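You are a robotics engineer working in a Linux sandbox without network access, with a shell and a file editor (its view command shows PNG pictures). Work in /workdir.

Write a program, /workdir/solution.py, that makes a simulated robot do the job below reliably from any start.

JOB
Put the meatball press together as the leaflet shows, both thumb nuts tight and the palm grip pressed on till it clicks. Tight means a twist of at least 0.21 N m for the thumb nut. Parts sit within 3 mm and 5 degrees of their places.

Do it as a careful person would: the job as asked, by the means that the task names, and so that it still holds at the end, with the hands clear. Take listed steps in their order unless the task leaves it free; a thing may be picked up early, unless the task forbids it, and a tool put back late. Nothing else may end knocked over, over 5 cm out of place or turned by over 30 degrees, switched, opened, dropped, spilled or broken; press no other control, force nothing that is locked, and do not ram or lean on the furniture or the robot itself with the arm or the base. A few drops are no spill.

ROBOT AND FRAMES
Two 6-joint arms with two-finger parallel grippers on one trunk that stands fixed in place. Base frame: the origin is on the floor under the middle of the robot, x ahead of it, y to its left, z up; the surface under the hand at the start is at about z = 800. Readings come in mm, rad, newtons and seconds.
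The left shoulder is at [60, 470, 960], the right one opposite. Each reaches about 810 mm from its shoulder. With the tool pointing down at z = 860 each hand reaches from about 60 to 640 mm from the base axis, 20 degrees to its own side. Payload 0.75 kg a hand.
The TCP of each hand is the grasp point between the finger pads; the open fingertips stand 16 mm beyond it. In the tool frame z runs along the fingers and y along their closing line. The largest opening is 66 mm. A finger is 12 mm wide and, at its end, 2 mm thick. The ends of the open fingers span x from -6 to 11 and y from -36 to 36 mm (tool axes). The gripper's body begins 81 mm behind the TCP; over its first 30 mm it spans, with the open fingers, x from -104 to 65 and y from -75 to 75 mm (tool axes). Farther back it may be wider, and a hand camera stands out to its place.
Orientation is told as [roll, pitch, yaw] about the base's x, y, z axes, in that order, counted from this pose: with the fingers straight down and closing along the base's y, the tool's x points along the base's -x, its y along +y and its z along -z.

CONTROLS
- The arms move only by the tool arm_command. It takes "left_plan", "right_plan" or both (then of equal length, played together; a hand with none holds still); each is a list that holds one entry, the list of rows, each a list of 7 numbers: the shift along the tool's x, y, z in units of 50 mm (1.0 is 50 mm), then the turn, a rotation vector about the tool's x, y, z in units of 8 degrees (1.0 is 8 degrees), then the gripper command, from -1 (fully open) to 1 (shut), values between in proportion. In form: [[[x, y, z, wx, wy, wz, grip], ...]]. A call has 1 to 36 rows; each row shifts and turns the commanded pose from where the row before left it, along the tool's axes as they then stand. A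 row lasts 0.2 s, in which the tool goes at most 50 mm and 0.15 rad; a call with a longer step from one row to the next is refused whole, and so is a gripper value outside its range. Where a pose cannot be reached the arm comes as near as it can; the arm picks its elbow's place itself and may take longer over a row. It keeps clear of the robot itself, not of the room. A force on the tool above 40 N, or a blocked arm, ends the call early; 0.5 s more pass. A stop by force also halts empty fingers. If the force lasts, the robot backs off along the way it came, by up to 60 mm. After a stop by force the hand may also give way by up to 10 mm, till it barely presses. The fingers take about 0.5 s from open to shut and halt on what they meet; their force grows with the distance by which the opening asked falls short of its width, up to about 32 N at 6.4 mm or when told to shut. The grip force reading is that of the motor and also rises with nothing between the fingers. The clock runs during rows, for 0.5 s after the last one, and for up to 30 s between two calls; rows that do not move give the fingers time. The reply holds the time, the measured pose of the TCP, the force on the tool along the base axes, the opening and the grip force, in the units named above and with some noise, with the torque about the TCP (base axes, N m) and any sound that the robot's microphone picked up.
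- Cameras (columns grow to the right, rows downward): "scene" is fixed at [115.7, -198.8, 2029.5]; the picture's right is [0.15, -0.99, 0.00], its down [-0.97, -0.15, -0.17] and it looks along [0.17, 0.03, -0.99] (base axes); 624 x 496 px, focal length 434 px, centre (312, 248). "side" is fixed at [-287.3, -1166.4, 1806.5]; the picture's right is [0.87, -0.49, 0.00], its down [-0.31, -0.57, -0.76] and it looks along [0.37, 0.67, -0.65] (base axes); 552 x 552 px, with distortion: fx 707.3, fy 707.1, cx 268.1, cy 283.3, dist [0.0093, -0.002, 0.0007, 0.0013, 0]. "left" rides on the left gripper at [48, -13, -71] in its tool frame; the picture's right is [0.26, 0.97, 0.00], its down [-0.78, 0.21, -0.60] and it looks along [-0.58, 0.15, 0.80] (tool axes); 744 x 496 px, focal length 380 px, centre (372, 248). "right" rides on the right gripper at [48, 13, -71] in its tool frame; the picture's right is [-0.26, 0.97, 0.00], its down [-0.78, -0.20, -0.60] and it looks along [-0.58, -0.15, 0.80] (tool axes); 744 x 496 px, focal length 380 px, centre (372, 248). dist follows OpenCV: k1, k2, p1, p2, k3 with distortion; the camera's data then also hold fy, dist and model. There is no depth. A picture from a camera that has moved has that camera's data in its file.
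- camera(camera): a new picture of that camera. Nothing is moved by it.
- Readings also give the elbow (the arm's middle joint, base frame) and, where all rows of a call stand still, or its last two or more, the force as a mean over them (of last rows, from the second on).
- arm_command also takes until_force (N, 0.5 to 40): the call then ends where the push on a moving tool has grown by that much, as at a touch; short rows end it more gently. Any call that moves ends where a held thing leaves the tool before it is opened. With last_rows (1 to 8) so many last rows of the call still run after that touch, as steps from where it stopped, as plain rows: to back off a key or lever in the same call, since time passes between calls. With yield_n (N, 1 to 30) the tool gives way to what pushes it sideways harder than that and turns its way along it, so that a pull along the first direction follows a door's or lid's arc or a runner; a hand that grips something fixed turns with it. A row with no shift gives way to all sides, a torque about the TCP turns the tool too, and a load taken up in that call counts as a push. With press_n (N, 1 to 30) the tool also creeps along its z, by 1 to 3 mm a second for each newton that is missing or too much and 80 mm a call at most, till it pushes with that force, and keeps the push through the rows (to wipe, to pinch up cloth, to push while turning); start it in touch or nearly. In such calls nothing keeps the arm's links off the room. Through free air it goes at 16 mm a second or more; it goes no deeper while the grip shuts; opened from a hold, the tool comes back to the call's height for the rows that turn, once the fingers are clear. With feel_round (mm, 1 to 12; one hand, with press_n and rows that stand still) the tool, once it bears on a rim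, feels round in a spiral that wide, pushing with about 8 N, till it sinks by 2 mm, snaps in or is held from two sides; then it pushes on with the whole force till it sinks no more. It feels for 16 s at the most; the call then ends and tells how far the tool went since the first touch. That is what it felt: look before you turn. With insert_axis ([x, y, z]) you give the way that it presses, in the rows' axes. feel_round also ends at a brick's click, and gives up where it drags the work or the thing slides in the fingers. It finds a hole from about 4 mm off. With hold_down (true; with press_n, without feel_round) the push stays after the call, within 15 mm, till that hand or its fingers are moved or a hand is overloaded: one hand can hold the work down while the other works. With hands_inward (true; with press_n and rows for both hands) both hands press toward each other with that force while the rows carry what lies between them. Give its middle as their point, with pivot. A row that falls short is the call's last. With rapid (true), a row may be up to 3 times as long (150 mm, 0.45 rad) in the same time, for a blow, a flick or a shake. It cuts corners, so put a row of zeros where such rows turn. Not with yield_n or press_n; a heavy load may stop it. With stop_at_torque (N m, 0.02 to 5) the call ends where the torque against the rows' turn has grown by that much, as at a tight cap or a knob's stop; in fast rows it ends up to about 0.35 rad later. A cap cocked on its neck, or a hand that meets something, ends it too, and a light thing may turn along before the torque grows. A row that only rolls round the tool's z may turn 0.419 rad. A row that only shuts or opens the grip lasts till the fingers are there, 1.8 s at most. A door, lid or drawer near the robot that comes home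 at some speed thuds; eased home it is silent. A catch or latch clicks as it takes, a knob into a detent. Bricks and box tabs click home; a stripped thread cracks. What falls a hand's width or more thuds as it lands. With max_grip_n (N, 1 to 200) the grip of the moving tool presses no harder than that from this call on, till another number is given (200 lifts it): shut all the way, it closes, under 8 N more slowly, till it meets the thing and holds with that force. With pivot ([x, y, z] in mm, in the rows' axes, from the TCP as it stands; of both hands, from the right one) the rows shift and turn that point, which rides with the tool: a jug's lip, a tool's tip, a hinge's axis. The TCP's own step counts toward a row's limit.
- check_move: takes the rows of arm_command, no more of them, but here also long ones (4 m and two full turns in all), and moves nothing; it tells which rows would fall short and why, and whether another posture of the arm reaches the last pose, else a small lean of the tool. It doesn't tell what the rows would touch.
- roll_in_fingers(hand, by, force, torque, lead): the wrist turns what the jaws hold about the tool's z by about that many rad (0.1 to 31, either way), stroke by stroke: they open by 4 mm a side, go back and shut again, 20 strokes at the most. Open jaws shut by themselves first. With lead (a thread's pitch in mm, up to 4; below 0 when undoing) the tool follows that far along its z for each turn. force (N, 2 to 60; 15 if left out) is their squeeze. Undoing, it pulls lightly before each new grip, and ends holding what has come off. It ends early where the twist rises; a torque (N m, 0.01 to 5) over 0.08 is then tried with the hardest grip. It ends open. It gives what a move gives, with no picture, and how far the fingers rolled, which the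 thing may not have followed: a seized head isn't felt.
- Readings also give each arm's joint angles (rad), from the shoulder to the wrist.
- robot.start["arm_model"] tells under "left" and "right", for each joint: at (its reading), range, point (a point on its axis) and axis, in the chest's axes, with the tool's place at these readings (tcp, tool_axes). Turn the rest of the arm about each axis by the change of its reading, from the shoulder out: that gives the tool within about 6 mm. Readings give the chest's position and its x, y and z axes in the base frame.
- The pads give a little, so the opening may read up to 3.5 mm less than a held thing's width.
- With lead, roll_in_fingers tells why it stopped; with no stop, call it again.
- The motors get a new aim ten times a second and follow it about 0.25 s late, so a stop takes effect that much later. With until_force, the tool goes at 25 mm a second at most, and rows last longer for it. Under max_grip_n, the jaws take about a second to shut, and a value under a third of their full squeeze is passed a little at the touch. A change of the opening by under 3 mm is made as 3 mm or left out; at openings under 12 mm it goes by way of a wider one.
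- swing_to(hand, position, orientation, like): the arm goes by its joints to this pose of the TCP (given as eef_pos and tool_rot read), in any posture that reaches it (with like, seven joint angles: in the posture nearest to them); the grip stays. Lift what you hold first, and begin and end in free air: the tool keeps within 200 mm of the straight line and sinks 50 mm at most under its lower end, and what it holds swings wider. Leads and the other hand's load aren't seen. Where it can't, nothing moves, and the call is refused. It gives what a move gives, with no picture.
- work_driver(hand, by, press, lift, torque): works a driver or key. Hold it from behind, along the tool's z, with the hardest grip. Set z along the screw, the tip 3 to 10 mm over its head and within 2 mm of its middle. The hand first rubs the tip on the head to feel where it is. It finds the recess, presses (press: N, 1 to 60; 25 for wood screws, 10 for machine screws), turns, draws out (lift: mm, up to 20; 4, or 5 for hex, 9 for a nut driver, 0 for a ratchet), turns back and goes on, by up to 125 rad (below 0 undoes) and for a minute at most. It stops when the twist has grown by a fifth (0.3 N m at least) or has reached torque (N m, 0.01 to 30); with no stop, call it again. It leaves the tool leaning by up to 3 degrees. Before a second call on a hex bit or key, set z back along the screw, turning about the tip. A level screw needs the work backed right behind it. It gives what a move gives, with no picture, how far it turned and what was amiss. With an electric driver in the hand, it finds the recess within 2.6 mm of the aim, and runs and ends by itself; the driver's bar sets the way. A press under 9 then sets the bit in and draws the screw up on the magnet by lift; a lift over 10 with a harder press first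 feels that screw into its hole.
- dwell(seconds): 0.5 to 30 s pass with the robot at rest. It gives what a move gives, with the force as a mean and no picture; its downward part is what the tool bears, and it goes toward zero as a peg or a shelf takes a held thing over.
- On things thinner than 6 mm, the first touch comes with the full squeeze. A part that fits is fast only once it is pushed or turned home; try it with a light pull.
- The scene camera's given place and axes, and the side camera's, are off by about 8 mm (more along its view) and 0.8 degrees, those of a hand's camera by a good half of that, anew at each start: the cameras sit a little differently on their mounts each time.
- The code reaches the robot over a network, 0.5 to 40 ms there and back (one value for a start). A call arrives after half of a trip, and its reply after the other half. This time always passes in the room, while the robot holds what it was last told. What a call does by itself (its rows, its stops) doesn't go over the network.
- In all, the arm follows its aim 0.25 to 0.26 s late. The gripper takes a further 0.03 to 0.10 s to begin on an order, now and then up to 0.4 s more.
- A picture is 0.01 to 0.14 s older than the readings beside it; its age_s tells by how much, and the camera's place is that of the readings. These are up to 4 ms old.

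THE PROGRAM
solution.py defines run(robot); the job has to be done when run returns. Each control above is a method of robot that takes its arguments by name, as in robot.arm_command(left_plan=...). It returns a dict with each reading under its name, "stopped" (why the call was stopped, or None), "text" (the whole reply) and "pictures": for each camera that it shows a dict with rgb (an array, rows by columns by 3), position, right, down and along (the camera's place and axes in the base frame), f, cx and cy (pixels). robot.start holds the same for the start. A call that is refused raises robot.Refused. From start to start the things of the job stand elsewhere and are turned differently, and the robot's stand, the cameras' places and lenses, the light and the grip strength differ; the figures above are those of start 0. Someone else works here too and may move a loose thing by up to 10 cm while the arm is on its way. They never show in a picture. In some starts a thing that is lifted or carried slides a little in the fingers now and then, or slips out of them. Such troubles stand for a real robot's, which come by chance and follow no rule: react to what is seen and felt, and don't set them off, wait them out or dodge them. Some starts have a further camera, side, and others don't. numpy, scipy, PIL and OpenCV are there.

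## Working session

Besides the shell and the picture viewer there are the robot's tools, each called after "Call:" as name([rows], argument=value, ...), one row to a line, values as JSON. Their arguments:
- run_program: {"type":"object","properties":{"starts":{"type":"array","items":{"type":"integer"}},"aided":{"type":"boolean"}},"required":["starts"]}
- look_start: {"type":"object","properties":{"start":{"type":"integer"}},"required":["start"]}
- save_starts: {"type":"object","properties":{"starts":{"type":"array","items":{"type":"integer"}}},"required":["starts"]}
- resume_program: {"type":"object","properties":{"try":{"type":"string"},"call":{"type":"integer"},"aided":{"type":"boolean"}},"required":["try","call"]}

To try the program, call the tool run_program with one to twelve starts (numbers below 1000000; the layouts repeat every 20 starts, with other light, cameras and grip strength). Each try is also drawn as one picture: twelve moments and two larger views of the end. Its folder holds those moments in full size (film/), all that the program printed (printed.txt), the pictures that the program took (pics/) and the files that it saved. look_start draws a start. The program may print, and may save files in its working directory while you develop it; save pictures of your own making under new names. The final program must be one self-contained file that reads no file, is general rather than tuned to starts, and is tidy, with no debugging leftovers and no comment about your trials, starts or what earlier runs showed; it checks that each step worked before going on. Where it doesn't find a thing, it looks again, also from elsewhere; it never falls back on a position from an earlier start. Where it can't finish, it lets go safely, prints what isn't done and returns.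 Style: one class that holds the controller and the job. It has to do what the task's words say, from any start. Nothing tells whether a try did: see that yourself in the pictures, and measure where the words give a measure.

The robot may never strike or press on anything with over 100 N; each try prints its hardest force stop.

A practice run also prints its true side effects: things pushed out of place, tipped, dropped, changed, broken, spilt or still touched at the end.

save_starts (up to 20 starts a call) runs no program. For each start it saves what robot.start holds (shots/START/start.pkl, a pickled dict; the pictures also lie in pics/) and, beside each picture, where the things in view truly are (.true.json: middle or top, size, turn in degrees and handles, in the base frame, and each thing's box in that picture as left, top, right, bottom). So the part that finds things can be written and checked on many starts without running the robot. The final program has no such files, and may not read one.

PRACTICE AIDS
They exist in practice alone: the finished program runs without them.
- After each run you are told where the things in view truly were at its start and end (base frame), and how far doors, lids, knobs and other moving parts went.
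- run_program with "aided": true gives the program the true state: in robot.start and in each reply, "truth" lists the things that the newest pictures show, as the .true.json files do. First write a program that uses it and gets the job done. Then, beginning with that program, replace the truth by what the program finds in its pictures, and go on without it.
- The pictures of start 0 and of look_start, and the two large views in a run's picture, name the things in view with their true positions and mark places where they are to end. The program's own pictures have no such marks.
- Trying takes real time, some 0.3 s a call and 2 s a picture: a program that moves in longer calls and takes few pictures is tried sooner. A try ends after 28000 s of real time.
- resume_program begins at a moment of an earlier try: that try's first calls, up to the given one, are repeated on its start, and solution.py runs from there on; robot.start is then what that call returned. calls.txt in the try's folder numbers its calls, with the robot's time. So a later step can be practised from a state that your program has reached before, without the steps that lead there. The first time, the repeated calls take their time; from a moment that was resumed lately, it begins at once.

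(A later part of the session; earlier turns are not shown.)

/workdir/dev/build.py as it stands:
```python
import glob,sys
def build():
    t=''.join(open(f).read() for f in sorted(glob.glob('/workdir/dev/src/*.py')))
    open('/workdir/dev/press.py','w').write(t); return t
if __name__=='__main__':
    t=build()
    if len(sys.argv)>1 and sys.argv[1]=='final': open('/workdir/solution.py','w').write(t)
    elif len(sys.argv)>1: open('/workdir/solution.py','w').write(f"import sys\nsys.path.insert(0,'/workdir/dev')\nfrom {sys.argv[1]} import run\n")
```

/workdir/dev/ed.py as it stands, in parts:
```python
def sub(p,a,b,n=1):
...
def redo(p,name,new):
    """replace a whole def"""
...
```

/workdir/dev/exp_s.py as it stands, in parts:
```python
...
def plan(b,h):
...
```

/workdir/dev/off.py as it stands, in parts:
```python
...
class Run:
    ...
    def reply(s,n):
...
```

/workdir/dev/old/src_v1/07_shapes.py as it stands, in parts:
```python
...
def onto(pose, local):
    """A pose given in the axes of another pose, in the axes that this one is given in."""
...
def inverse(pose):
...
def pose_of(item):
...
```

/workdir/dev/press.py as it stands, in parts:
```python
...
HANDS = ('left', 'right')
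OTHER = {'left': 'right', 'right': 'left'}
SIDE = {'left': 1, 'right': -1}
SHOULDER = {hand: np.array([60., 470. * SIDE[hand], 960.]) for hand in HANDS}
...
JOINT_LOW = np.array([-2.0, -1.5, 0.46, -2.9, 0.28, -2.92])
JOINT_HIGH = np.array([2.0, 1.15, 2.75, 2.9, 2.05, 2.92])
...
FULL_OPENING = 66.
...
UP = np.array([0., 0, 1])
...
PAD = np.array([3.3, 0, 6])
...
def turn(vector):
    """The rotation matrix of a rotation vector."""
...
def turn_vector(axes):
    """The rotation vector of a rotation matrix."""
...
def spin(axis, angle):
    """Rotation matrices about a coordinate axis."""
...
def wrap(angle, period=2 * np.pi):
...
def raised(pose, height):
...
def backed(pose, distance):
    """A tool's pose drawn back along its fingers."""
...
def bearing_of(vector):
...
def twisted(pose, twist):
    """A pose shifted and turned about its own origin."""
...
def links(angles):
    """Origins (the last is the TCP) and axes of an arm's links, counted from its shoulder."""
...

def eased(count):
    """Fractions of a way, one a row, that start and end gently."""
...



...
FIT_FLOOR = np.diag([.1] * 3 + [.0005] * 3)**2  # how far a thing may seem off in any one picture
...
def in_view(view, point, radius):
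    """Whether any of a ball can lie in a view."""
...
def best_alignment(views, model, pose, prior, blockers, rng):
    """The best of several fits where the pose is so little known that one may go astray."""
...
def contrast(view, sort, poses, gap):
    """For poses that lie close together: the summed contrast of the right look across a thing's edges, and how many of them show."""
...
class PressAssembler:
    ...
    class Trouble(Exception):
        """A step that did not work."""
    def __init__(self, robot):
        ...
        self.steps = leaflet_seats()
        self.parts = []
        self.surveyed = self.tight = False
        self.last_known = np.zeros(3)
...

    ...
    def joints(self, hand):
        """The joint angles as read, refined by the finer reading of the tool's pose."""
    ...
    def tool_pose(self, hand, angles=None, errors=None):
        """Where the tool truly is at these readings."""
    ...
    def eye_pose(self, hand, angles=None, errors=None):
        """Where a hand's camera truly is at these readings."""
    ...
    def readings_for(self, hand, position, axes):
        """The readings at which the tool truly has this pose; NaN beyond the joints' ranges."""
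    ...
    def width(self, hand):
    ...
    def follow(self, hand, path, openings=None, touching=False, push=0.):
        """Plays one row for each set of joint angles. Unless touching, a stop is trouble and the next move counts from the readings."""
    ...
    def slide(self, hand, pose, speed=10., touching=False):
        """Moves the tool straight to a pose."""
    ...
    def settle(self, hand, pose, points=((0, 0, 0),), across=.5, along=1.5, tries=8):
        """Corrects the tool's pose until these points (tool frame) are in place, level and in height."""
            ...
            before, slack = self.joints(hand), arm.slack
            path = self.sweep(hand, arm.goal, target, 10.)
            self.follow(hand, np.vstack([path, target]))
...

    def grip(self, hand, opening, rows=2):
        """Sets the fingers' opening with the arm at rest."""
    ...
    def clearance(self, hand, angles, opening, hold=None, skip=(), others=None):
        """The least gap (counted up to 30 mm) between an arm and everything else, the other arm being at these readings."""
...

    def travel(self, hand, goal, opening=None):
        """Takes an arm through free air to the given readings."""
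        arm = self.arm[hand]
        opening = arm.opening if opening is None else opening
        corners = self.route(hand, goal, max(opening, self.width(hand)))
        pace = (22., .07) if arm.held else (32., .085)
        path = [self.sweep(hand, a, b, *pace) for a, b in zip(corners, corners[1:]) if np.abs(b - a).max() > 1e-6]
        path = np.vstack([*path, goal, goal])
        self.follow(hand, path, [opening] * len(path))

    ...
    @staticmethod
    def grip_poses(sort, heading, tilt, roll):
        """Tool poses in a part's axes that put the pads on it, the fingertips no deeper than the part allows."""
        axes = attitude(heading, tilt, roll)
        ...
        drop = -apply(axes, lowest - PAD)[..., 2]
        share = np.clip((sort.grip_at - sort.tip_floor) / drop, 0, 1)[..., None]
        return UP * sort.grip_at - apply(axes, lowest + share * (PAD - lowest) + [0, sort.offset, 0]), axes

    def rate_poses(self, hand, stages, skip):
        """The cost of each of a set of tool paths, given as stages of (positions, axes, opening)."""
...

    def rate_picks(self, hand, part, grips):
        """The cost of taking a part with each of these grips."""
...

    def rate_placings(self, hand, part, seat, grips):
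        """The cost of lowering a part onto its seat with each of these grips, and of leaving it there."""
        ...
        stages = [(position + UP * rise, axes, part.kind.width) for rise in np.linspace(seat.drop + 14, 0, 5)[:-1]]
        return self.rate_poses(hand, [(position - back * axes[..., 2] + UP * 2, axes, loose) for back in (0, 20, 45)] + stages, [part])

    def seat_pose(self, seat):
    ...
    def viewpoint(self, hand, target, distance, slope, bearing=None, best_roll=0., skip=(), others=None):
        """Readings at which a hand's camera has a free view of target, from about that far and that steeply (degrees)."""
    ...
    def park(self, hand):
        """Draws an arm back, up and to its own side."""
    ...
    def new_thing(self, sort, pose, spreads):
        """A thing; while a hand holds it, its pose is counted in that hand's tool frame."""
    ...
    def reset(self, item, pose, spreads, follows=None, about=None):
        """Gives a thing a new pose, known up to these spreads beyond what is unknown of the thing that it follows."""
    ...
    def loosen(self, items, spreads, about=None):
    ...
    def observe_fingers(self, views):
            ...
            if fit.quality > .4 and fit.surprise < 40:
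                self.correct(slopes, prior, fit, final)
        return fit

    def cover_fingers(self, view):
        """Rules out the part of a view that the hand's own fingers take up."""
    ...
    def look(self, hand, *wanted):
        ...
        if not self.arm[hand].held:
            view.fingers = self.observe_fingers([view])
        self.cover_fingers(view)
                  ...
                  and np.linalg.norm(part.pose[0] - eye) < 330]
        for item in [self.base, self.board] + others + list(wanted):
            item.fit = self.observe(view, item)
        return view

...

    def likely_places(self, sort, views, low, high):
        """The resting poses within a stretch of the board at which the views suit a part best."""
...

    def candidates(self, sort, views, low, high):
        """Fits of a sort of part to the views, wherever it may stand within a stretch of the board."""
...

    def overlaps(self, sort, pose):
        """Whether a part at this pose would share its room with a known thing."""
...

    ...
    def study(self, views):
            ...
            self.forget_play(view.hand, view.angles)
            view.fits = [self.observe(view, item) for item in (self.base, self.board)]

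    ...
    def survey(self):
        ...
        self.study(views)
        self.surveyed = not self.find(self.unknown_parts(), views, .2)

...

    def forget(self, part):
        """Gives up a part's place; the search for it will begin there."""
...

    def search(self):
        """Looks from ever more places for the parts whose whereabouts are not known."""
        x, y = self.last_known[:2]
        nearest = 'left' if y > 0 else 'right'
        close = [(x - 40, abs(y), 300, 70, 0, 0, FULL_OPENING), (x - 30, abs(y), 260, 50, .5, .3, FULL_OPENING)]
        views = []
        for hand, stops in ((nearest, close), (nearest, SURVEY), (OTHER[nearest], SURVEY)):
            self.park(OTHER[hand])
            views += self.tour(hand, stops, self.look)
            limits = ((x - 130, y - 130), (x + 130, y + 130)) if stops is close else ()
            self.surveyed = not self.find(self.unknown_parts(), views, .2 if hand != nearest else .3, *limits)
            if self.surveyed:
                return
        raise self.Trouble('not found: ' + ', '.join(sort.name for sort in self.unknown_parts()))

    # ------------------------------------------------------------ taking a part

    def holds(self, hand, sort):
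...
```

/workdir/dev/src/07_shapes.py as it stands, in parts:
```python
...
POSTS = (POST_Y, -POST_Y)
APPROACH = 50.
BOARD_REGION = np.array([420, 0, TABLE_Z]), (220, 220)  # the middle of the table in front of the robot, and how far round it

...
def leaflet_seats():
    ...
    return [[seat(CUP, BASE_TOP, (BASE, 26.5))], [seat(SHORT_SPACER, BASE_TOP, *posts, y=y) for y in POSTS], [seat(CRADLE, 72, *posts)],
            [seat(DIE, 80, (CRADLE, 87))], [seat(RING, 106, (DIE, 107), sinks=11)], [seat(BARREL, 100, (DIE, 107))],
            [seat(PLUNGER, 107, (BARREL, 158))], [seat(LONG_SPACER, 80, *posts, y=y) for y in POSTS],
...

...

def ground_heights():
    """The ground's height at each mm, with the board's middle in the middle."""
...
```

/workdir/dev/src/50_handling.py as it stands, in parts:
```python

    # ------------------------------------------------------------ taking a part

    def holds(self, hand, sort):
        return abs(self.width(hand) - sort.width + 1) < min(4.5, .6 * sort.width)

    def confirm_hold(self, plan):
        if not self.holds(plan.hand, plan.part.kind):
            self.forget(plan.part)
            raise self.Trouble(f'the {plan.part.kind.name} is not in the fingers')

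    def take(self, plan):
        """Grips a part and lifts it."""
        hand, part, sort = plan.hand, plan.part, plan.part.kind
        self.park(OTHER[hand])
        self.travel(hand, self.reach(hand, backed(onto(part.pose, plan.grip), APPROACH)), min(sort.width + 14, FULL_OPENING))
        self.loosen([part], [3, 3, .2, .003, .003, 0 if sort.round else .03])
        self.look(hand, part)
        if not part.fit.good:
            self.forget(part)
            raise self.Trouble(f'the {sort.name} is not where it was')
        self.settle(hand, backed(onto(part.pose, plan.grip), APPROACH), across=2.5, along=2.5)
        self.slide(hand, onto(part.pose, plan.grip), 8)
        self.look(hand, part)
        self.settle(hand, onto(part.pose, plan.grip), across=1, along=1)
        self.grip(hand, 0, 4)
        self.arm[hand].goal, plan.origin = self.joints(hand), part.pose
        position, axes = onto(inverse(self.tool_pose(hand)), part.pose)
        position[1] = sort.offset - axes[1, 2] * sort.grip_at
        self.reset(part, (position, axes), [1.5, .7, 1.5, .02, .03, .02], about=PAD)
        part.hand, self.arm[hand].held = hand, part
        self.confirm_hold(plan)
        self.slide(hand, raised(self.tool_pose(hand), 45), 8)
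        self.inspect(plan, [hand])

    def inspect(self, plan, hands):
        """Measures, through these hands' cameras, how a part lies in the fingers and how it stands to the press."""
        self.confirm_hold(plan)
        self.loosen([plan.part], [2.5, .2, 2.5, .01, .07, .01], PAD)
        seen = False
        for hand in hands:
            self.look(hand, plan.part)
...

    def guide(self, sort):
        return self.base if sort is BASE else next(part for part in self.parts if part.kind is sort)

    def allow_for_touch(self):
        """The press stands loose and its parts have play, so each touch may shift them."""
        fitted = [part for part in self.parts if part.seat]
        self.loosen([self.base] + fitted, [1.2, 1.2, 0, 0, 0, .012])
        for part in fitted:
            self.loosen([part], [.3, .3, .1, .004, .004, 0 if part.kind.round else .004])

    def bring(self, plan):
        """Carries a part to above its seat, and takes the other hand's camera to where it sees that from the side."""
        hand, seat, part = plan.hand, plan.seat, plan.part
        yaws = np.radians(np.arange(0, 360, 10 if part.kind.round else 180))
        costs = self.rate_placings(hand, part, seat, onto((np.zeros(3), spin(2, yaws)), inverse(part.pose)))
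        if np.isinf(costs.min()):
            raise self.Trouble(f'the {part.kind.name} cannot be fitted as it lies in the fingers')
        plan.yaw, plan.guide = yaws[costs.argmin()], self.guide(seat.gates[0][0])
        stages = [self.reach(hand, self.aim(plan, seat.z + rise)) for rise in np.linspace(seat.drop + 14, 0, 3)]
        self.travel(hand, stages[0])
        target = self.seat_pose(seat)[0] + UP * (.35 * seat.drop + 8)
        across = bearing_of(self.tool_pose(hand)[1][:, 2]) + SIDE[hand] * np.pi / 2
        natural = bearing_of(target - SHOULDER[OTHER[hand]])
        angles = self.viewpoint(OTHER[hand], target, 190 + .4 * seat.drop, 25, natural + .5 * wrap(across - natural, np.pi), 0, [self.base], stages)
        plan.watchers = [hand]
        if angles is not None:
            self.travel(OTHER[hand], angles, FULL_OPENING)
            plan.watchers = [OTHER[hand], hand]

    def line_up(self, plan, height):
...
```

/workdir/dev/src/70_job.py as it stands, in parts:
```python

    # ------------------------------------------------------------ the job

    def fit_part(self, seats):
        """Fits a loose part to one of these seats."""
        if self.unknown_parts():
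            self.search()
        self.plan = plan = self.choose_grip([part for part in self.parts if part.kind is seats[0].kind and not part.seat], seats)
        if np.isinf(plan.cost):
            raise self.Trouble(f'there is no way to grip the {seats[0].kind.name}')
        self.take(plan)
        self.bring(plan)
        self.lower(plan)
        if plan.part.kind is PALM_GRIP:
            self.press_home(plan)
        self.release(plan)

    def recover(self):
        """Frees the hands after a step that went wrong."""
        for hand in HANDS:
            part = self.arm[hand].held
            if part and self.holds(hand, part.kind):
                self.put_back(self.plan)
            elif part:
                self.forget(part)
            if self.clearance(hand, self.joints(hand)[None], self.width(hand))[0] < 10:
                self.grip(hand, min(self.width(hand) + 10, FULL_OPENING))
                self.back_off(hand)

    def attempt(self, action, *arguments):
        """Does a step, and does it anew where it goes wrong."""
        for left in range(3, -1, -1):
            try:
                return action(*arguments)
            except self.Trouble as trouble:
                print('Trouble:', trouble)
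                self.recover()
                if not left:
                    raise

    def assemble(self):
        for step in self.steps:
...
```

```bash
cd /workdir/dev; export OPENBLAS_NUM_THREADS=1; cp -r src src_029; python3 - <<'EOF'
from ed import *
p='src/07_shapes.py'; t=open(p).read(); t=t[:t.index("def ground_heights")]+'''def ground_heights(things):
    """The height, at each mm round the board's middle, of what a part may rest on: the ground and these (pose, pieces) pairs."""
    heights = np.zeros((1201, 1801), np.float32)
    for (position, axes), pieces in [((np.zeros(3), np.eye(3)), GROUND[1:])] + things:
        for piece in pieces:
            corners = piece.centre + piece.half * [[1, 1, 1], [1, -1, 1], [-1, -1, 1], [-1, 1, 1]]
            rim = position + (border(piece)[0] + UP * piece.half[2] if piece.form == 'drum' else corners) @ axes.T
            face = cv2.fillConvexPoly(np.zeros_like(heights), np.rint(rim[:, 1::-1] + [900, 600]).astype(np.int32), rim[:, 2].mean())
            np.maximum(heights, face, out=heights)
    return heights


def resting_poses(sort, places, axes, ground):
    """How a part that is turned like this comes to rest with its middle over each of these places, in the board's axes."""
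    rims = [(border(piece, 3. + sort.radius / 40)[0] - piece.centre) * [share, 1, 1] + piece.centre + UP * end * piece.half[2]
            for piece in solids(sort) for share in (1, .4) for end in (-1, 1)]
    feet = (np.vstack(rims) - sort.middle) @ axes.T
    feet = feet[feet[:, 2] < feet[:, 2].min() + 6.2]
    below = ground[tuple((feet[:, i, None] + places[:, i] + ground.shape[i] / 2).astype(int) for i in (0, 1))]
    leans = np.zeros((1, 3))
    if np.ptp(below, axis=0).any() and sort.height < 2 * sort.radius and abs(axes[2, 2]) > .9:
        steepest = np.minimum(7 / sort.shape[0].half[1::-1], .48)
        leans = np.kron(np.linspace(-1, 1, 17)[:, None], np.eye(3)[:2] * steepest[:, None]) @ axes.T
    leanings = turn(leans)
    heights = np.stack([(below - (feet @ rise).astype(np.float32)[:, None]).max(0) for rise in leanings[:, 2]], 1)
    best = np.argmin(heights + np.abs(leans).sum(1) * 3, 1)
    return np.c_[places, heights[np.arange(len(places)), best]] - leanings[best] @ axes @ sort.middle, leanings[best] @ axes
'''
open(p,'w').write(t)

# ---- belief
redo('40','observe','''
    def trial(self, view, item):
        """Fits a thing to a view, as far as what is known allows."""
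        view.eye, pose = self.eye_pose(view.hand, view.angles), self.pose_of(item)
        if not in_view(view, pose[0] + pose[1] @ item.kind.middle, np.hypot(item.kind.radius, item.kind.height / 2)):
            return Record(good=False, quality=0., count=0., support=0., surprise=0.)
        slopes = self.thing_slopes(item) - self.arm_slopes(view.hand, self.eye_pose, pose[0], view.angles)
        prior = slopes @ self.spread @ slopes.T + FIT_FLOOR
        fit = best_alignment([view], partial(outline, item.kind), pose, prior, self.blockers(item), self.rng)
        fit.good = fit.quality > .25 and fit.support * fit.quality > 1.5 + .4 * min(fit.blur, 12) and fit.surprise < 45
        fit.slopes, fit.prior = slopes, prior
        return fit

    def allow_for_jolt(self, item):
        """Allows for a thing having slid in the fingers, hung on its way down to its seat, or been pushed."""
        if item.hand:
            self.loosen([item], [4, .3, 4, .02, .14, .03], PAD)
        elif item.seat:
            self.loosen([item], [1.5, 1.5, 5, .08, .08, .01])
        else:
            riders = [part for part in self.parts if part.seat and item is self.base]
            self.loosen([item] + riders, [6, 6, .2, .003, .003, .07])

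    def observe(self, view, item, wary=False):
        """Fits a thing to a view; if wary, also as it may be after a jolt. A good fit corrects all that is known."""
        fit = self.trial(view, item)
        if wary and fit.count and fit.quality < .7:
            calm = self.spread.copy()
            self.allow_for_jolt(item)
            jolted = self.trial(view, item)
            if jolted.good and jolted.support > 1.25 * fit.support + 3:
                fit = jolted
            else:
                self.spread = calm
        for _ in range(2):
            if fit.good and item is self.base and np.linalg.norm(fit.twist * [1, 1, 1, 300, 300, 300]) > 10:
                self.correct(fit, final=False)
                fit = self.trial(view, item)
        if fit.good:
            self.correct(fit)
        view.eye = self.eye_pose(view.hand, view.angles)
        return fit
''')
redo('40','correct','''
    def correct(self, fit, final=True):
        """Takes a fitted twist, which depends on the unknowns by the fit's slopes, into all that is known."""
        gain = np.linalg.solve(fit.prior, fit.slopes @ self.spread).T
        change = gain @ fit.twist
        for arm in self.arm.values():
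            arm.errors = arm.errors + change[arm.slot]
        for item in [self.board, self.base] + self.parts:
            item.pose = twisted(item.pose, change[item.slot])
        if final:
            self.spread -= gain @ (fit.prior - fit.spread) @ gain.T
            self.spread = (self.spread + self.spread.T) / 2
''')
sub('40',"""                self.correct(slopes, prior, fit, final)
        return fit

    def cover""","""                fit.slopes, fit.prior = slopes, prior
                self.correct(fit, final)

    def cover""")
sub('40',"            view.fingers = self.observe_fingers([view])","            self.observe_fingers([view])")
sub('40',"""        for item in [self.base, self.board] + others + list(wanted):
            item.fit = self.observe(view, item)""","""        self.base.fit = self.observe(view, self.base)
        if self.base.fit.count > 40 and not self.base.fit.good:
            self.base.fit = self.observe(view, self.base, wary=True)
        for item in [self.board] + others:
            item.fit = self.observe(view, item)
        for item in wanted:
            item.fit = self.observe(view, item, wary=True)""")
redo('40','likely_places','''
    def likely_places(self, sort, lean, views, low, high):
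        """The resting poses with this lean (degrees), within a stretch of the board, at which the views suit a part best."""
        lying = lean % 180 > 0
        step = np.clip(sort.radius / 7, 2.5 + lying, 6)
        cell, span = 22 * step, max(sort.radius, lying * sort.height / 2)
        yaws = np.arange(0, np.pi * (1 + (lying and not sort.reversible)), 1.3 * step / span) if lying or not sort.round else [0.]
        square = np.stack(np.meshgrid(*[np.arange(0, cell - 1, step)] * 2), -1).reshape(-1, 2)
        press = [self.base] + [part for part in self.parts if part.seat]
        ground = ground_heights([(onto(inverse(self.board.pose), item.pose), [piece for piece in solids(item.kind) if piece.half[0] > 12])
                                 for item in press])
        found = []
        for corner in product(np.arange(low[0], high[0], cell), np.arange(low[1], high[1], cell)):
            places = corner + square[(corner + square <= high).all(1)]
            middle = onto(self.board.pose, (np.r_[places.mean(0), sort.height / 2], np.eye(3)))[0]
            seeing = [view for view in views if in_view(view, middle, cell / 3) and np.linalg.norm(view.eye[0] - middle) < 480 + cell / 2]
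            for yaw in yaws if seeing else ():
                poses = onto(self.board.pose, resting_poses(sort, places, spin(2, yaw) @ spin(1, np.radians(lean)), ground))
                total, shown = np.sum([contrast(view, sort, poses, .6 * step) for view in seeing], 0)
                scores = total / (shown + .5)
                found += [(scores[i], poses[0][i], poses[1][i]) for i in np.argsort(-scores)[:12]]
        best = []
        for score, position, axes in sorted(found, key=lambda entry: -entry[0]):
            if score > .08 and len(best) < 7 and all(np.linalg.norm(position - other[0]) > .7 * span for other in best):
                best.append((position, axes))
        return best
''')
redo('40','candidates','''
    def candidates(self, sort, views, poses):
        """Fits of a sort of part to the views, from each of these poses."""
        fits = []
        for pose in poses:
            lean = .01 + .07 * (pose[1][2, 2] < .999 or not sort.round or abs(pose[0][2] - self.base.pose[0][2]) > 1)
            prior = np.diag([*[2 + sort.radius / 25] * 2, 30 * lean, lean, lean, .001 if sort.round and abs(pose[1][2, 2]) > .8 else .05])**2
            near = [view for view in views if np.linalg.norm(view.eye[0] - pose[0]) < 520]
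            fit = best_alignment(near, partial(outline, sort), pose, prior, self.blockers(), self.rng)
            if fit.count:
                fit.kind, fit.pose = sort, twisted(pose, fit.twist)
                misses = sum(other is sort and np.linalg.norm(place - fit.pose[0]) < 12 for other, place in self.misses)
                fit.merit = fit.support / (fit.count + 30) - fit.surprise / 300 - .06 * misses
                fits.append(fit)
        return fits
''')
redo('40','find','''
    def find(self, views, least, fallen=False, low=(-140, -425), high=(155, 440)):
        """Adds those of the unknown parts that the views show within a stretch of the board: standing, or also as after a fall."""
        for view in views:
            view.eye = self.eye_pose(view.hand, view.angles)
        fits = []
        for sort in {sort.name: sort for sort in self.unknown_parts()}.values():
            poses = [pose for lean in (0, *sort.lies * fallen) for pose in self.likely_places(sort, lean, views, low, high)]
            fits += [fit for fit in self.candidates(sort, views, poses) if not self.overlaps(fit.kind, fit.pose)]
            for seat in self.seats_due() if fallen and self.seats_due()[0].kind is sort else ():
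                poses = [raised(self.seat_pose(seat), rise) for rise in np.arange(-seat.sinks, seat.drop + 4, 5)]
                fits += [fit for fit in self.candidates(sort, views, poses) if self.over(fit.pose, seat)]
        added = []
        for fit in sorted(fits, key=lambda fit: -fit.merit):
            if fit.merit > least and any(sort is fit.kind for sort in self.unknown_parts()) and not self.overlaps(fit.kind, fit.pose, added):
                added.append(self.new_thing(fit.kind, fit.pose, np.sqrt(fit.spread.diagonal()) + [1, 1, .2, 0, 0, .005]))
                self.parts.append(added[-1])
        self.surveyed = not self.unknown_parts()
''')
redo('40','overlaps','''
    def overlaps(self, sort, pose, things=None):
        """Whether a part at this pose would share its room with one of these things, or with any that is known."""
        cover = thing_balls(sort)
        centres = pose[0] + cover[:, :3] @ pose[1].T
        return any((distance_to(piece, (centres - item.pose[0]) @ item.pose[1]) < .4 * cover[:, 3]).any()
                   for item in ([self.base] + self.parts if things is None else things) if not item.hand for piece in solids(item.kind))
''')
sub('40',"            view.fits = [self.observe(view, item) for item in (self.base, self.board)]","""            for item in (self.base, self.board):
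                self.observe(view, item)""")
sub('10',"        self.parts = []\n","        self.parts, self.misses = [], []\n")

# ---- search
sub('45',"        self.surveyed = not self.find(self.unknown_parts(), views, .2)","        self.find(views, .2)")
sub('45','''    def forget(self, part):''','''    def seats_due(self):
        """The free seats of the first step that is not done."""
        return next((free for step in self.steps if (free := [seat for seat in step if not seat.part])), [])

    def over(self, pose, seat):
        """Whether a part at this pose is in line with a seat."""
        return np.linalg.norm((pose[0] - self.seat_pose(seat)[0])[:2]) < 7 and pose[1][2, 2] > .9

    def sits(self, pose, seat):
        """Whether a part at this pose is down on a seat."""
        miss = pose[0] - self.seat_pose(seat)[0] + UP * seat.sinks
        return np.hypot(*miss[:2]) < 3.5 and miss[2] < 2.5 and pose[1][2, 2] > np.cos(np.radians(4.5))

    def forget(self, part):''')
redo('45','search','''
    def search(self):
        """Looks from ever more places for the parts whose whereabouts are not known."""
        x, y = self.last_known[:2]
        nearest = 'left' if y > 0 else 'right'
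        close = [(x - 40, abs(y), 300, 70, 0, 0, FULL_OPENING), (x - 30, abs(y), 260, 45, .6, .3, FULL_OPENING),
                 (x - 30, abs(y), 260, 45, -.6, -.3, FULL_OPENING)]
        around = np.maximum([x - 130, y - 130], [-160, -430]), np.minimum([x + 130, y + 130], [260, 480])
        views = []
        for hand, stops, least, limits in ((nearest, close, .3, around), (nearest, SURVEY, .3, ()), (OTHER[nearest], SURVEY, .17, ())):
            self.park(OTHER[hand])
            views += self.tour(hand, stops, self.look)
            self.find(views, least, True, *limits)
            if self.surveyed:
                return
        raise self.Trouble('not found: ' + ', '.join(sort.name for sort in self.unknown_parts()))
''')

# ---- motion
redo('20','sweep','''
    def sweep(self, way, speed=32., rate=.085):
        """Rows along a way through joint space, given by its corners, with about this speed (mm) and rate (rad) a row."""
        way = resampled(way, np.linspace(0, 1, 8 * len(way) - 7), np.arange(len(way)))
        origins, frames = links(way)
        shifts = np.linalg.norm(np.diff(origins[:, 6], axis=0), axis=1)
        twists = np.linalg.norm(turn_vector(np.swapaxes(frames[:-1, 5], 1, 2) @ frames[1:, 5]), axis=1)
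        rows = np.r_[0, np.cumsum(np.max([shifts / speed, twists / rate, np.abs(np.diff(way, axis=0)).max(1) / .15], 0) + 1e-9)]
        return resampled(way, eased(int(1 + rows[-1])), rows)
''')
sub('20',"self.sweep(hand, arm.goal, target, 10.)","self.sweep([arm.goal, target], 10.)")
sub('05','''def eased(count):''','''def resampled(way, shares, marks):
    """The points at these shares of a way whose corners lie at these marks."""
    return np.stack([np.interp(shares * marks[-1], marks, column) for column in np.transpose(way)], 1)


def eased(count):''')

# ---- routes
redo('30','route','''
    def ways(self, hand, start, goal):
        """Ways through joint space, by their corners: straight ones, ones that lift the arm, and ones along arcs of the tool."""
        lift = np.array([0, -1, .15, 0, .5, 0])
        ways = [[start, start + first * lift, goal + second * lift, goal] for first, second in product((0, .1, .2, .3, .45, .6), repeat=2)]
        for _ in range(100):
            stray = self.rng.normal(0, [.15, .15, .25, .3, .3, .3], (2, 6)) + self.rng.uniform(0, .7, (2, 1)) * lift
            ways.append([start, start + self.rng.uniform(0, .4) * (goal - start) + stray[0],
                         goal + self.rng.uniform(0, .4) * (start - goal) + stray[1], goal])
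        t = np.linspace(0, 1, 13)[:, None]
        positions, axes = self.tool_pose(hand, start + t * (goal - start))
        for reach in np.linspace(.1, 1, 100):
            first, second = self.rng.normal([0, 0, 110], [50, 70, 90], (2, 3)) * reach
            arc = positions[0] + t * (positions[-1] - positions[0]) + 3 * t * (1 - t) * ((1 - t) * first + t * second)
            way = np.vstack([start, self.readings_for(hand, arc, axes)[1:-1], goal])
            if np.abs(np.diff(way, axis=0)).max() < .6:
                ways.append(way)
        return [np.clip(way, np.minimum(JOINT_LOW, start), np.maximum(JOINT_HIGH, start)) for way in ways]

    def route(self, hand, goal, opening):
        """A short way that keeps clear of everything; with a part in the hand, one that stays low and over the board."""
        arm = self.arm[hand]
        ends = self.clearance(hand, np.array([arm.goal, goal]), opening, arm.held)
        options = []
        for way in self.ways(hand, arm.goal, goal):
            marks = np.r_[0, np.cumsum(np.linalg.norm(np.diff(way, axis=0) * [500, 450, 350, 120, 180, 60], axis=1) + 1e-6)]
            along = np.linspace(0, marks[-1], int(3 + marks[-1] / 16))
            samples = resampled(way, along / marks[-1], marks)
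            x, _, z = ((SHOULDER[hand] + links(samples)[0][:, 6] - self.board.pose[0]) @ self.board.pose[1]).T
            risk = np.mean(np.maximum(np.abs(x) - 70, 0) / 40 + z / 200) if arm.held else 0.
            wanted = np.minimum(22, np.minimum(ends[0] - 2 + along / 6, ends[1] - 2 + (marks[-1] - along) / 6))
            options.append((marks[-1] * (1 + risk), way, samples, wanted))
        best, best_gap = None, -np.inf
        for _, way, samples, wanted in sorted(options, key=lambda option: option[0]):
            for stride in (5, 1):
                gap = (self.clearance(hand, samples[::stride], opening, arm.held) - wanted[::stride]).min()
                if gap < max(best_gap, -14):
                    break
            else:
                best, best_gap = way, gap
                if gap >= 0:
                    break
        if best is None:
            raise self.Trouble(f'the {hand} arm has no free way')
        return best
''')
redo('30','travel','''
    def travel(self, hand, goal, opening=None):
        """Takes an arm through free air to the given readings."""
        arm = self.arm[hand]
        opening = arm.opening if opening is None else opening
        way = self.route(hand, goal, max(opening, self.width(hand)))
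        path = np.vstack([self.sweep(way, 20, .07) if arm.held else self.sweep(way), goal])
        self.follow(hand, path, [opening] * len(path))
''')

# ---- grips
sub('30',"def grip_poses(sort, heading, tilt, roll):","def grip_poses(sort, heading, tilt, roll, depth=1.):")
sub('30',"the fingertips no deeper than the part allows.","the fingertips no deeper than the part and depth (a share) allow.")
sub('30',"np.clip((sort.grip_at - sort.tip_floor) / drop, 0, 1)[..., None]","np.minimum((sort.grip_at - sort.tip_floor) / drop, depth)[..., None]")
redo('30','rate_picks','''
    def rate_picks(self, hand, part, pose, grips):
        """The cost of taking a part, at this pose, with each of these grips."""
        position, axes = onto(pose, grips)
        wide = min(part.kind.width + 14, FULL_OPENING)
        stages = [(position - back * axes[..., 2], axes, wide) for back in (0, 15, 30, APPROACH)]
        return self.rate_poses(hand, stages + [(position + UP * rise, axes, part.kind.width) for rise in (20, 45)], [part])
''')
sub('30',"""        return self.rate_poses(hand, [(position - back * axes[..., 2] + UP * 2, axes, loose) for back in (0, 20, 45)] + stages, [part])""",
"""        stages = [(position - back * axes[..., 2] + UP * 2, axes, loose) for back in (0, 20, 45)] + stages
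        return self.rate_poses(hand, stages, [part, self.guide(DIE)] if part.kind is RING else [part])""")
redo('30','choose_grip','''
    def guide(self, sort):
        return self.base if sort is BASE else next(part for part in self.parts if part.kind is sort)

    def choose_grip(self, parts, seats, depths):
        """The best way to take one of these parts to one of these seats, with the fingers at one of these depths."""
        sort = parts[0].kind
        headings = np.arange(-180, 180, 10) if sort.headings is None else np.r_[sort.headings, np.add(sort.headings, 180)]
        depth, roll, tilt, heading = (grid.ravel() for grid in np.meshgrid(depths, (0, 180), np.arange(0, 76, 5), headings, indexing='ij'))
        grips = self.grip_poses(sort, *np.radians([heading, tilt, roll]), depth)
        liking = ((tilt - sort.tilt) / 12)**2 + roll / 180 + 6 * (1 - depth)
        stances = [(part, part.pose) for part in parts]
        stances += [(part, onto(pose, (2 * sort.middle, spin(1, np.pi)))) for part, pose in stances if sort.reversible and pose[1][2, 2] < .7]
        best = Record(cost=np.inf)
        for hand in HANDS:
            picks = [self.rate_picks(hand, part, pose, grips) for part, pose in stances]
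            for seat in seats if np.isfinite(picks).any() else ():
                placing = self.rate_placings(hand, parts[0], seat, grips)
                if sort.headings is None:
                    placing = np.repeat(placing.reshape(-1, len(headings)).min(1), len(headings))
                else:
                    placing = np.repeat(placing.reshape(-1, 2, len(sort.headings)).min(1, keepdims=True), 2, 1).ravel()
                for (part, pose), picking in zip(stances, picks):
                    cost = picking + placing + liking
                    i = np.argmin(cost)
                    if cost[i] < best.cost:
                        best = Record(cost=cost[i], hand=hand, part=part, origin=pose, seat=seat, grip=(grips[0][i], grips[1][i]))
        return best
''')

# ---- handling
p='src/50_handling.py'; open(p,'w').write('''
    # ------------------------------------------------------------ taking a part

    def holds(self, hand, sort):
        return abs(self.width(hand) - sort.width + 1) < min(4.5, .6 * sort.width)

    def confirm_hold(self, plan):
        if not self.holds(plan.hand, plan.part.kind):
            self.forget(plan.part)
            raise self.Trouble(f'the {plan.part.kind.name} is not in the fingers')

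    def take(self, plan):
        """Grips a part."""
        hand, part, sort = plan.hand, plan.part, plan.part.kind
        part.pose = plan.origin
        self.park(OTHER[hand])
        self.travel(hand, self.reach(hand, backed(onto(part.pose, plan.grip), APPROACH)), min(sort.width + 14, FULL_OPENING))
        self.loosen([part], [1, 1, .2, .003, .003, .01])
        self.look(hand, part)
        self.misses.append((sort, part.pose[0]))
        if not part.fit.good:
            self.forget(part)
            raise self.Trouble(f'the {sort.name} is not where it was')
        self.settle(hand, backed(onto(part.pose, plan.grip), APPROACH), across=2.5, along=2.5)
        self.slide(hand, onto(part.pose, plan.grip), 8)
        self.look(hand, part)
        self.settle(hand, onto(part.pose, plan.grip), across=1, along=1)
        self.grip(hand, 0, 4)
        self.arm[hand].goal, plan.origin = self.joints(hand), part.pose
        position, axes = onto(inverse(self.tool_pose(hand)), part.pose)
        position[1] = sort.offset - axes[1, 2] * sort.grip_at
        self.reset(part, (position, axes), [1.5, .7, 1.5, .02, .04, .02], about=PAD)
        part.hand, self.arm[hand].held = hand, part
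        self.confirm_hold(plan)
        self.misses.pop()

    def inspect(self, plan, hands):
        """Measures, through these hands' cameras, how a part lies in the fingers and how it stands to the press."""
        self.confirm_hold(plan)
        self.loosen([plan.part], [.6, .15, .6, .005, .02, .005], PAD)
        for hand in hands:
            self.look(hand, plan.part)

    # ------------------------------------------------------------ fitting it

    def height(self, part):
        return self.pose_of(part)[0][2] - self.base.pose[0][2]

    def aim(self, plan, height):
        """The tool's pose with the held part upright at this height, in line with the thing that guides it."""
        point = onto(plan.guide.pose, (np.array([0, plan.seat.y, height - self.height(plan.guide)]), np.eye(3)))[0]
        return onto((point, self.base.pose[1] @ spin(2, plan.yaw)), inverse(plan.part.pose))

    def allow_for_touch(self):
        """The press stands loose and its parts have play, so each touch may shift them."""
        fitted = [part for part in self.parts if part.seat]
        self.loosen([self.base] + fitted, [1.2, 1.2, 0, 0, 0, .012])
        for part in fitted:
            self.loosen([part], [.3, .3, .1, .004, .004, 0 if part.kind.round else .004])

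    def bring(self, plan):
        """Carries a part to above its seat, unless it is there, and takes the other hand's camera to where it sees that from the side."""
        hand, seat, part = plan.hand, plan.seat, plan.part
        plan.guide, plan.watchers = self.guide(seat.gates[0][0]), [hand]
        if self.over(self.pose_of(part), seat):
            plan.yaw = self.yaw_on_base(part)
        else:
            self.slide(hand, raised(self.tool_pose(hand), 45), 8)
            self.inspect(plan, [hand])
            yaws = np.radians(np.arange(0, 360, 10 if part.kind.round else 180))
            costs = self.rate_placings(hand, part, seat, onto((np.zeros(3), spin(2, yaws)), inverse(part.pose)))
            if np.isinf(costs.min()):
                raise self.Trouble(f'the {part.kind.name} cannot be fitted as it lies in the fingers')
            plan.yaw = yaws[costs.argmin()]
            self.travel(hand, self.reach(hand, self.aim(plan, seat.z + seat.drop + 14)))
        stages = [self.reach(hand, self.aim(plan, seat.z + rise)) for rise in np.linspace(seat.drop + 14, 0, 3)]
        target = self.seat_pose(seat)[0] + UP * (.35 * seat.drop + 8)
        across = bearing_of(self.tool_pose(hand)[1][:, 2]) + SIDE[hand] * np.pi / 2
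        natural = bearing_of(target - SHOULDER[OTHER[hand]])
        angles = self.viewpoint(OTHER[hand], target, 190 + .4 * seat.drop, 25, natural + .5 * wrap(across - natural, np.pi), 0, [self.base], stages)
        if angles is not None:
            self.travel(OTHER[hand], angles, FULL_OPENING)
            plan.watchers = [OTHER[hand], hand]
        self.inspect(plan, plan.watchers)

    def yaw_on_base(self, part):
        """How a part is turned on the base; for one that spans the posts, the nearest way that it fits."""
        yaw = bearing_of(self.pose_of(part)[1][:, 0] @ self.base.pose[1])
        return yaw if part.kind.round else yaw - wrap(yaw, np.pi)

    def line_up(self, plan, height):
        """Brings a held part over its guide, by sight."""
        ends = [0] if plan.part.kind.round else POSTS
        for _ in range(3):
            points = [onto(plan.part.pose, (np.array([0, y, 0]), np.eye(3)))[0] for y in ends]
            miss = self.miss(plan.hand, self.aim(plan, height), points)
            self.settle(plan.hand, self.aim(plan, height), points, .5 + .2 * (len(ends) - 1), 1)
            if (miss < [1.5, 12]).all():
                return
            self.inspect(plan, plan.watchers)

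    def wiggle(self, plan, end, radius):
        """Lowers a held part to this height: straight, or in circles that grow to this radius."""
        rows = np.arange(1, 27 if radius else 9)
        circles = spin(2, rows * 2 * np.pi / 8)[..., 0] * radius * np.minimum(rows / 16, (rows[-1] - rows) / 3).clip(0, 1)[:, None]
        position, axes = self.aim(plan, end)
        above = max(self.tool_pose(plan.hand, self.arm[plan.hand].goal)[0][2] - position[2], 0)
        positions = position + circles + np.outer(1 - rows / (rows[-1] - 1), UP * above).clip(0)
        self.follow(plan.hand, self.reach(plan.hand, (positions, np.broadcast_to(axes, (len(rows), 3, 3)))), touching=True)
        self.allow_for_touch()
        self.confirm_hold(plan)

    def relax(self, hand):
        """Takes the load off whatever the tool touches."""
        self.slide(hand, raised(self.tool_pose(hand), .5), touching=True)

    def thread(self, plan, entry):
        """Gets a held part onto or into its guide, which begins at this height."""
        enough = max(entry - 4, plan.seat.z + 2.5)
        for _ in range(4):
            self.line_up(plan, entry + 4)
            for depth, radius in ((8, 0), (9, 1.5), (13, 3)):
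                self.wiggle(plan, max(entry - depth, plan.seat.z - 5), radius)
                if self.height(plan.part) < enough:
                    break
            else:
                self.slide(plan.hand, raised(self.tool_pose(plan.hand), max(entry + 6 - self.height(plan.part), 2)), 5)
            self.inspect(plan, plan.watchers)
            if self.height(plan.part) < enough:
                return
        raise self.Trouble(f'the {plan.part.kind.name} does not go on')

    def lower(self, plan):
        """Takes a held part all the way down to its seat; the ring, whose inside has no room for a finger, only to where it drops on."""
        seat, part = plan.seat, plan.part
        if part.kind is RING:
            for rise in (4, 0):
                self.line_up(plan, seat.z + rise)
                self.inspect(plan, plan.watchers)
            return self.line_up(plan, seat.z)
        for sort, entry in seat.gates:
            plan.guide = self.guide(sort)
            if self.height(part) > entry + 20:
                self.slide(plan.hand, self.aim(plan, entry + 7), 5)
                self.inspect(plan, plan.watchers)
            if self.height(part) > entry - 4:
                self.thread(plan, entry)
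        if self.height(part) > seat.z + 1.5:
            self.slide(plan.hand, self.aim(plan, seat.z - 4), 7, touching=True)
            self.allow_for_touch()
            self.confirm_hold(plan)
        for radius in (1.2, 2.5):
            if self.height(part) > seat.z + 2.5:
                self.wiggle(plan, max(self.height(part) - 12, seat.z - 5), radius)
        if self.height(part) > seat.z + 2.5:
            self.inspect(plan, plan.watchers)
        if self.height(part) > seat.z + 2.5:
            raise self.Trouble(f'the {part.kind.name} sticks above its seat')

    def let_go(self, hand, pose, spreads):
        """Opens the fingers round a part, which then has about this pose, and draws the hand back."""
        part = self.arm[hand].held
        self.relax(hand)
        self.grip(hand, min(part.kind.width + 9, FULL_OPENING), 3)
        self.arm[hand].held = part.hand = None
        self.reset(part, pose, spreads, self.base)
        self.back_off(hand)

    def release(self, plan):
        """Leaves a part on its seat, and looks whether it has stayed there."""
        part, seat = plan.part, plan.seat
        pose = self.seat_pose(seat)[0] - UP * seat.sinks, self.base.pose[1] @ spin(2, plan.yaw)
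        self.let_go(plan.hand, pose, [.8, .8, .7, .01, .01, .008])
        part.seat = seat
        self.allow_for_touch()
        fits = [self.look(hand, part) and part.fit for hand in plan.watchers]
        if sum(fit.support for fit in fits) < .13 * (sum(fit.count for fit in fits) - 30):
            self.forget(part)
            raise self.Trouble(f'the {part.kind.name} has not stayed on its seat')
        if not self.sits(part.pose, seat) and part.kind is not PALM_GRIP:
            part.seat = None
            raise self.Trouble(f'the {part.kind.name} is not down on its seat')
        seat.part = part

    def put_back(self, plan):
        """Returns a held part to where it was taken from."""
        hand, part, seat = plan.hand, plan.part, plan.seat
        if not self.over(plan.origin, seat):
            if self.over(self.pose_of(part), seat):
                self.slide(hand, raised(self.tool_pose(hand), max(seat.z + seat.drop + 14 - self.height(part), 0)), 6)
            self.park(OTHER[hand])
            self.travel(hand, self.reach(hand, raised(onto(plan.origin, inverse(part.pose)), 35)))
            self.inspect(plan, [hand])
            self.slide(hand, raised(onto(plan.origin, inverse(part.pose)), -2), 5, touching=True)
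        self.let_go(hand, self.pose_of(part), [2, 2, 1, .02, .02, .03])

    def back_off(self, hand):
        """Draws an open hand away from what is between its fingers: backwards, or else more upwards."""
        position, axes = self.tool_pose(hand)
        options = []
        for back, rise in ((45, 3), (40, 15), (30, 30), (15, 40), (25, 3), (0, 45), (0, 20)):
            way = UP * rise - axes[:, 2] * back
            angles = self.readings_for(hand, position + np.outer([.2, .4, .7, 1], way), np.broadcast_to(axes, (4, 3, 3)))
            gaps = self.clearance(hand, angles, self.width(hand))
            options.append((min(gaps.min(), 1) + min(gaps[-1], 6) / 6 - len(options) / 4, way))
        self.slide(hand, (position + max(options, key=lambda option: option[0])[1], axes), 8)

    def press_home(self, plan):
        """Pushes the held palm grip down, ever harder, till it clicks."""
        self.relax(plan.hand)
        place = self.arm[plan.hand].goal
        for push in np.arange(8, 44, 3):
            moved = self.follow(plan.hand, [place] * 3, touching=True, push=push)
            clicked = any(word in self.reply['text'].partition('heard:')[2] for word in ('snap', 'click'))
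            if clicked or not moved:
                break
        self.follow(plan.hand, [self.joints(plan.hand)] * 4, touching=True)
        if not clicked:
            raise self.Trouble('the palm grip does not click')
''')
sub('07',"seat(RING, 106, (DIE, 107), sinks=11)","seat(RING, 106.5, (DIE, 107), sinks=11.5)")
open('src/70_job.py','w').write('''
    # ------------------------------------------------------------ the job

    def fit_part(self):
        """Fits a loose part to one of the seats that are due."""
        if self.unknown_parts():
            self.search()
        seats = self.seats_due()
        parts = [part for part in self.parts if part.kind is seats[0].kind and not part.seat]
        for part, seat in product(parts, seats):
            if self.sits(part.pose, seat) and part.kind is not PALM_GRIP:
                part.seat, seat.part = seat, part
                return
            if self.over(part.pose, seat):
                parts, seats = [part], [seat]
        self.plan = self.choose_grip(parts, seats, [1])
        if self.plan.cost > 15:
            self.plan = self.choose_grip(parts, seats, [1, .65, .4])
        if np.isinf(self.plan.cost):
            self.forget(parts[0])
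            raise self.Trouble(f'there is no way to grip the {seats[0].kind.name}')
        self.take(self.plan)
        self.bring(self.plan)
        self.lower(self.plan)
        if seats[0].kind is PALM_GRIP:
            self.press_home(self.plan)
        self.release(self.plan)

    def recover(self):
        """Frees the hands after a step that went wrong."""
        for hand in HANDS:
            part = self.arm[hand].held
            if part and self.holds(hand, part.kind):
                self.put_back(self.plan)
            elif part:
                self.forget(part)
            surveyed, self.surveyed = self.surveyed, True
            near = self.clearance(hand, self.joints(hand)[None], self.width(hand))[0] < 5
            self.surveyed = surveyed
            if near:
                self.grip(hand, min(self.width(hand) + 10, FULL_OPENING))
                self.back_off(hand)

    def attempt(self, action, *arguments):
        """Does a step, and does it anew where it goes wrong."""
        for count in range(ATTEMPTS):
            try:
                if count:
                    self.recover()
                return action(*arguments)
            except self.Trouble as trouble:
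                print('Trouble:', trouble)
        raise self.Trouble(f'a step went wrong {ATTEMPTS} times')

    def assemble(self):
        """Goes through the leaflet's steps."""
        for step in self.steps:
            while not all(seat.part for seat in step):
                self.attempt(self.fit_part)
            if step[0].kind is NUT and not self.tight:
                for seat in step + step[:1]:
                    self.attempt(self.tighten, seat.part)
                self.tight = True

    def withdraw(self):
        """Sets down what a hand still holds, and takes both hands away."""
        self.recover()
        for hand in HANDS:
            self.park(hand)

    def finish(self):
        self.assemble()
        self.withdraw()

    def work(self):
        self.survey()
        self.finish()
''')
sub('07',"APPROACH = 50.\n","APPROACH, ATTEMPTS = 50., 6\n")
EOF
python3 build.py; python3 -c "import press"
```

```text
(no output)
```

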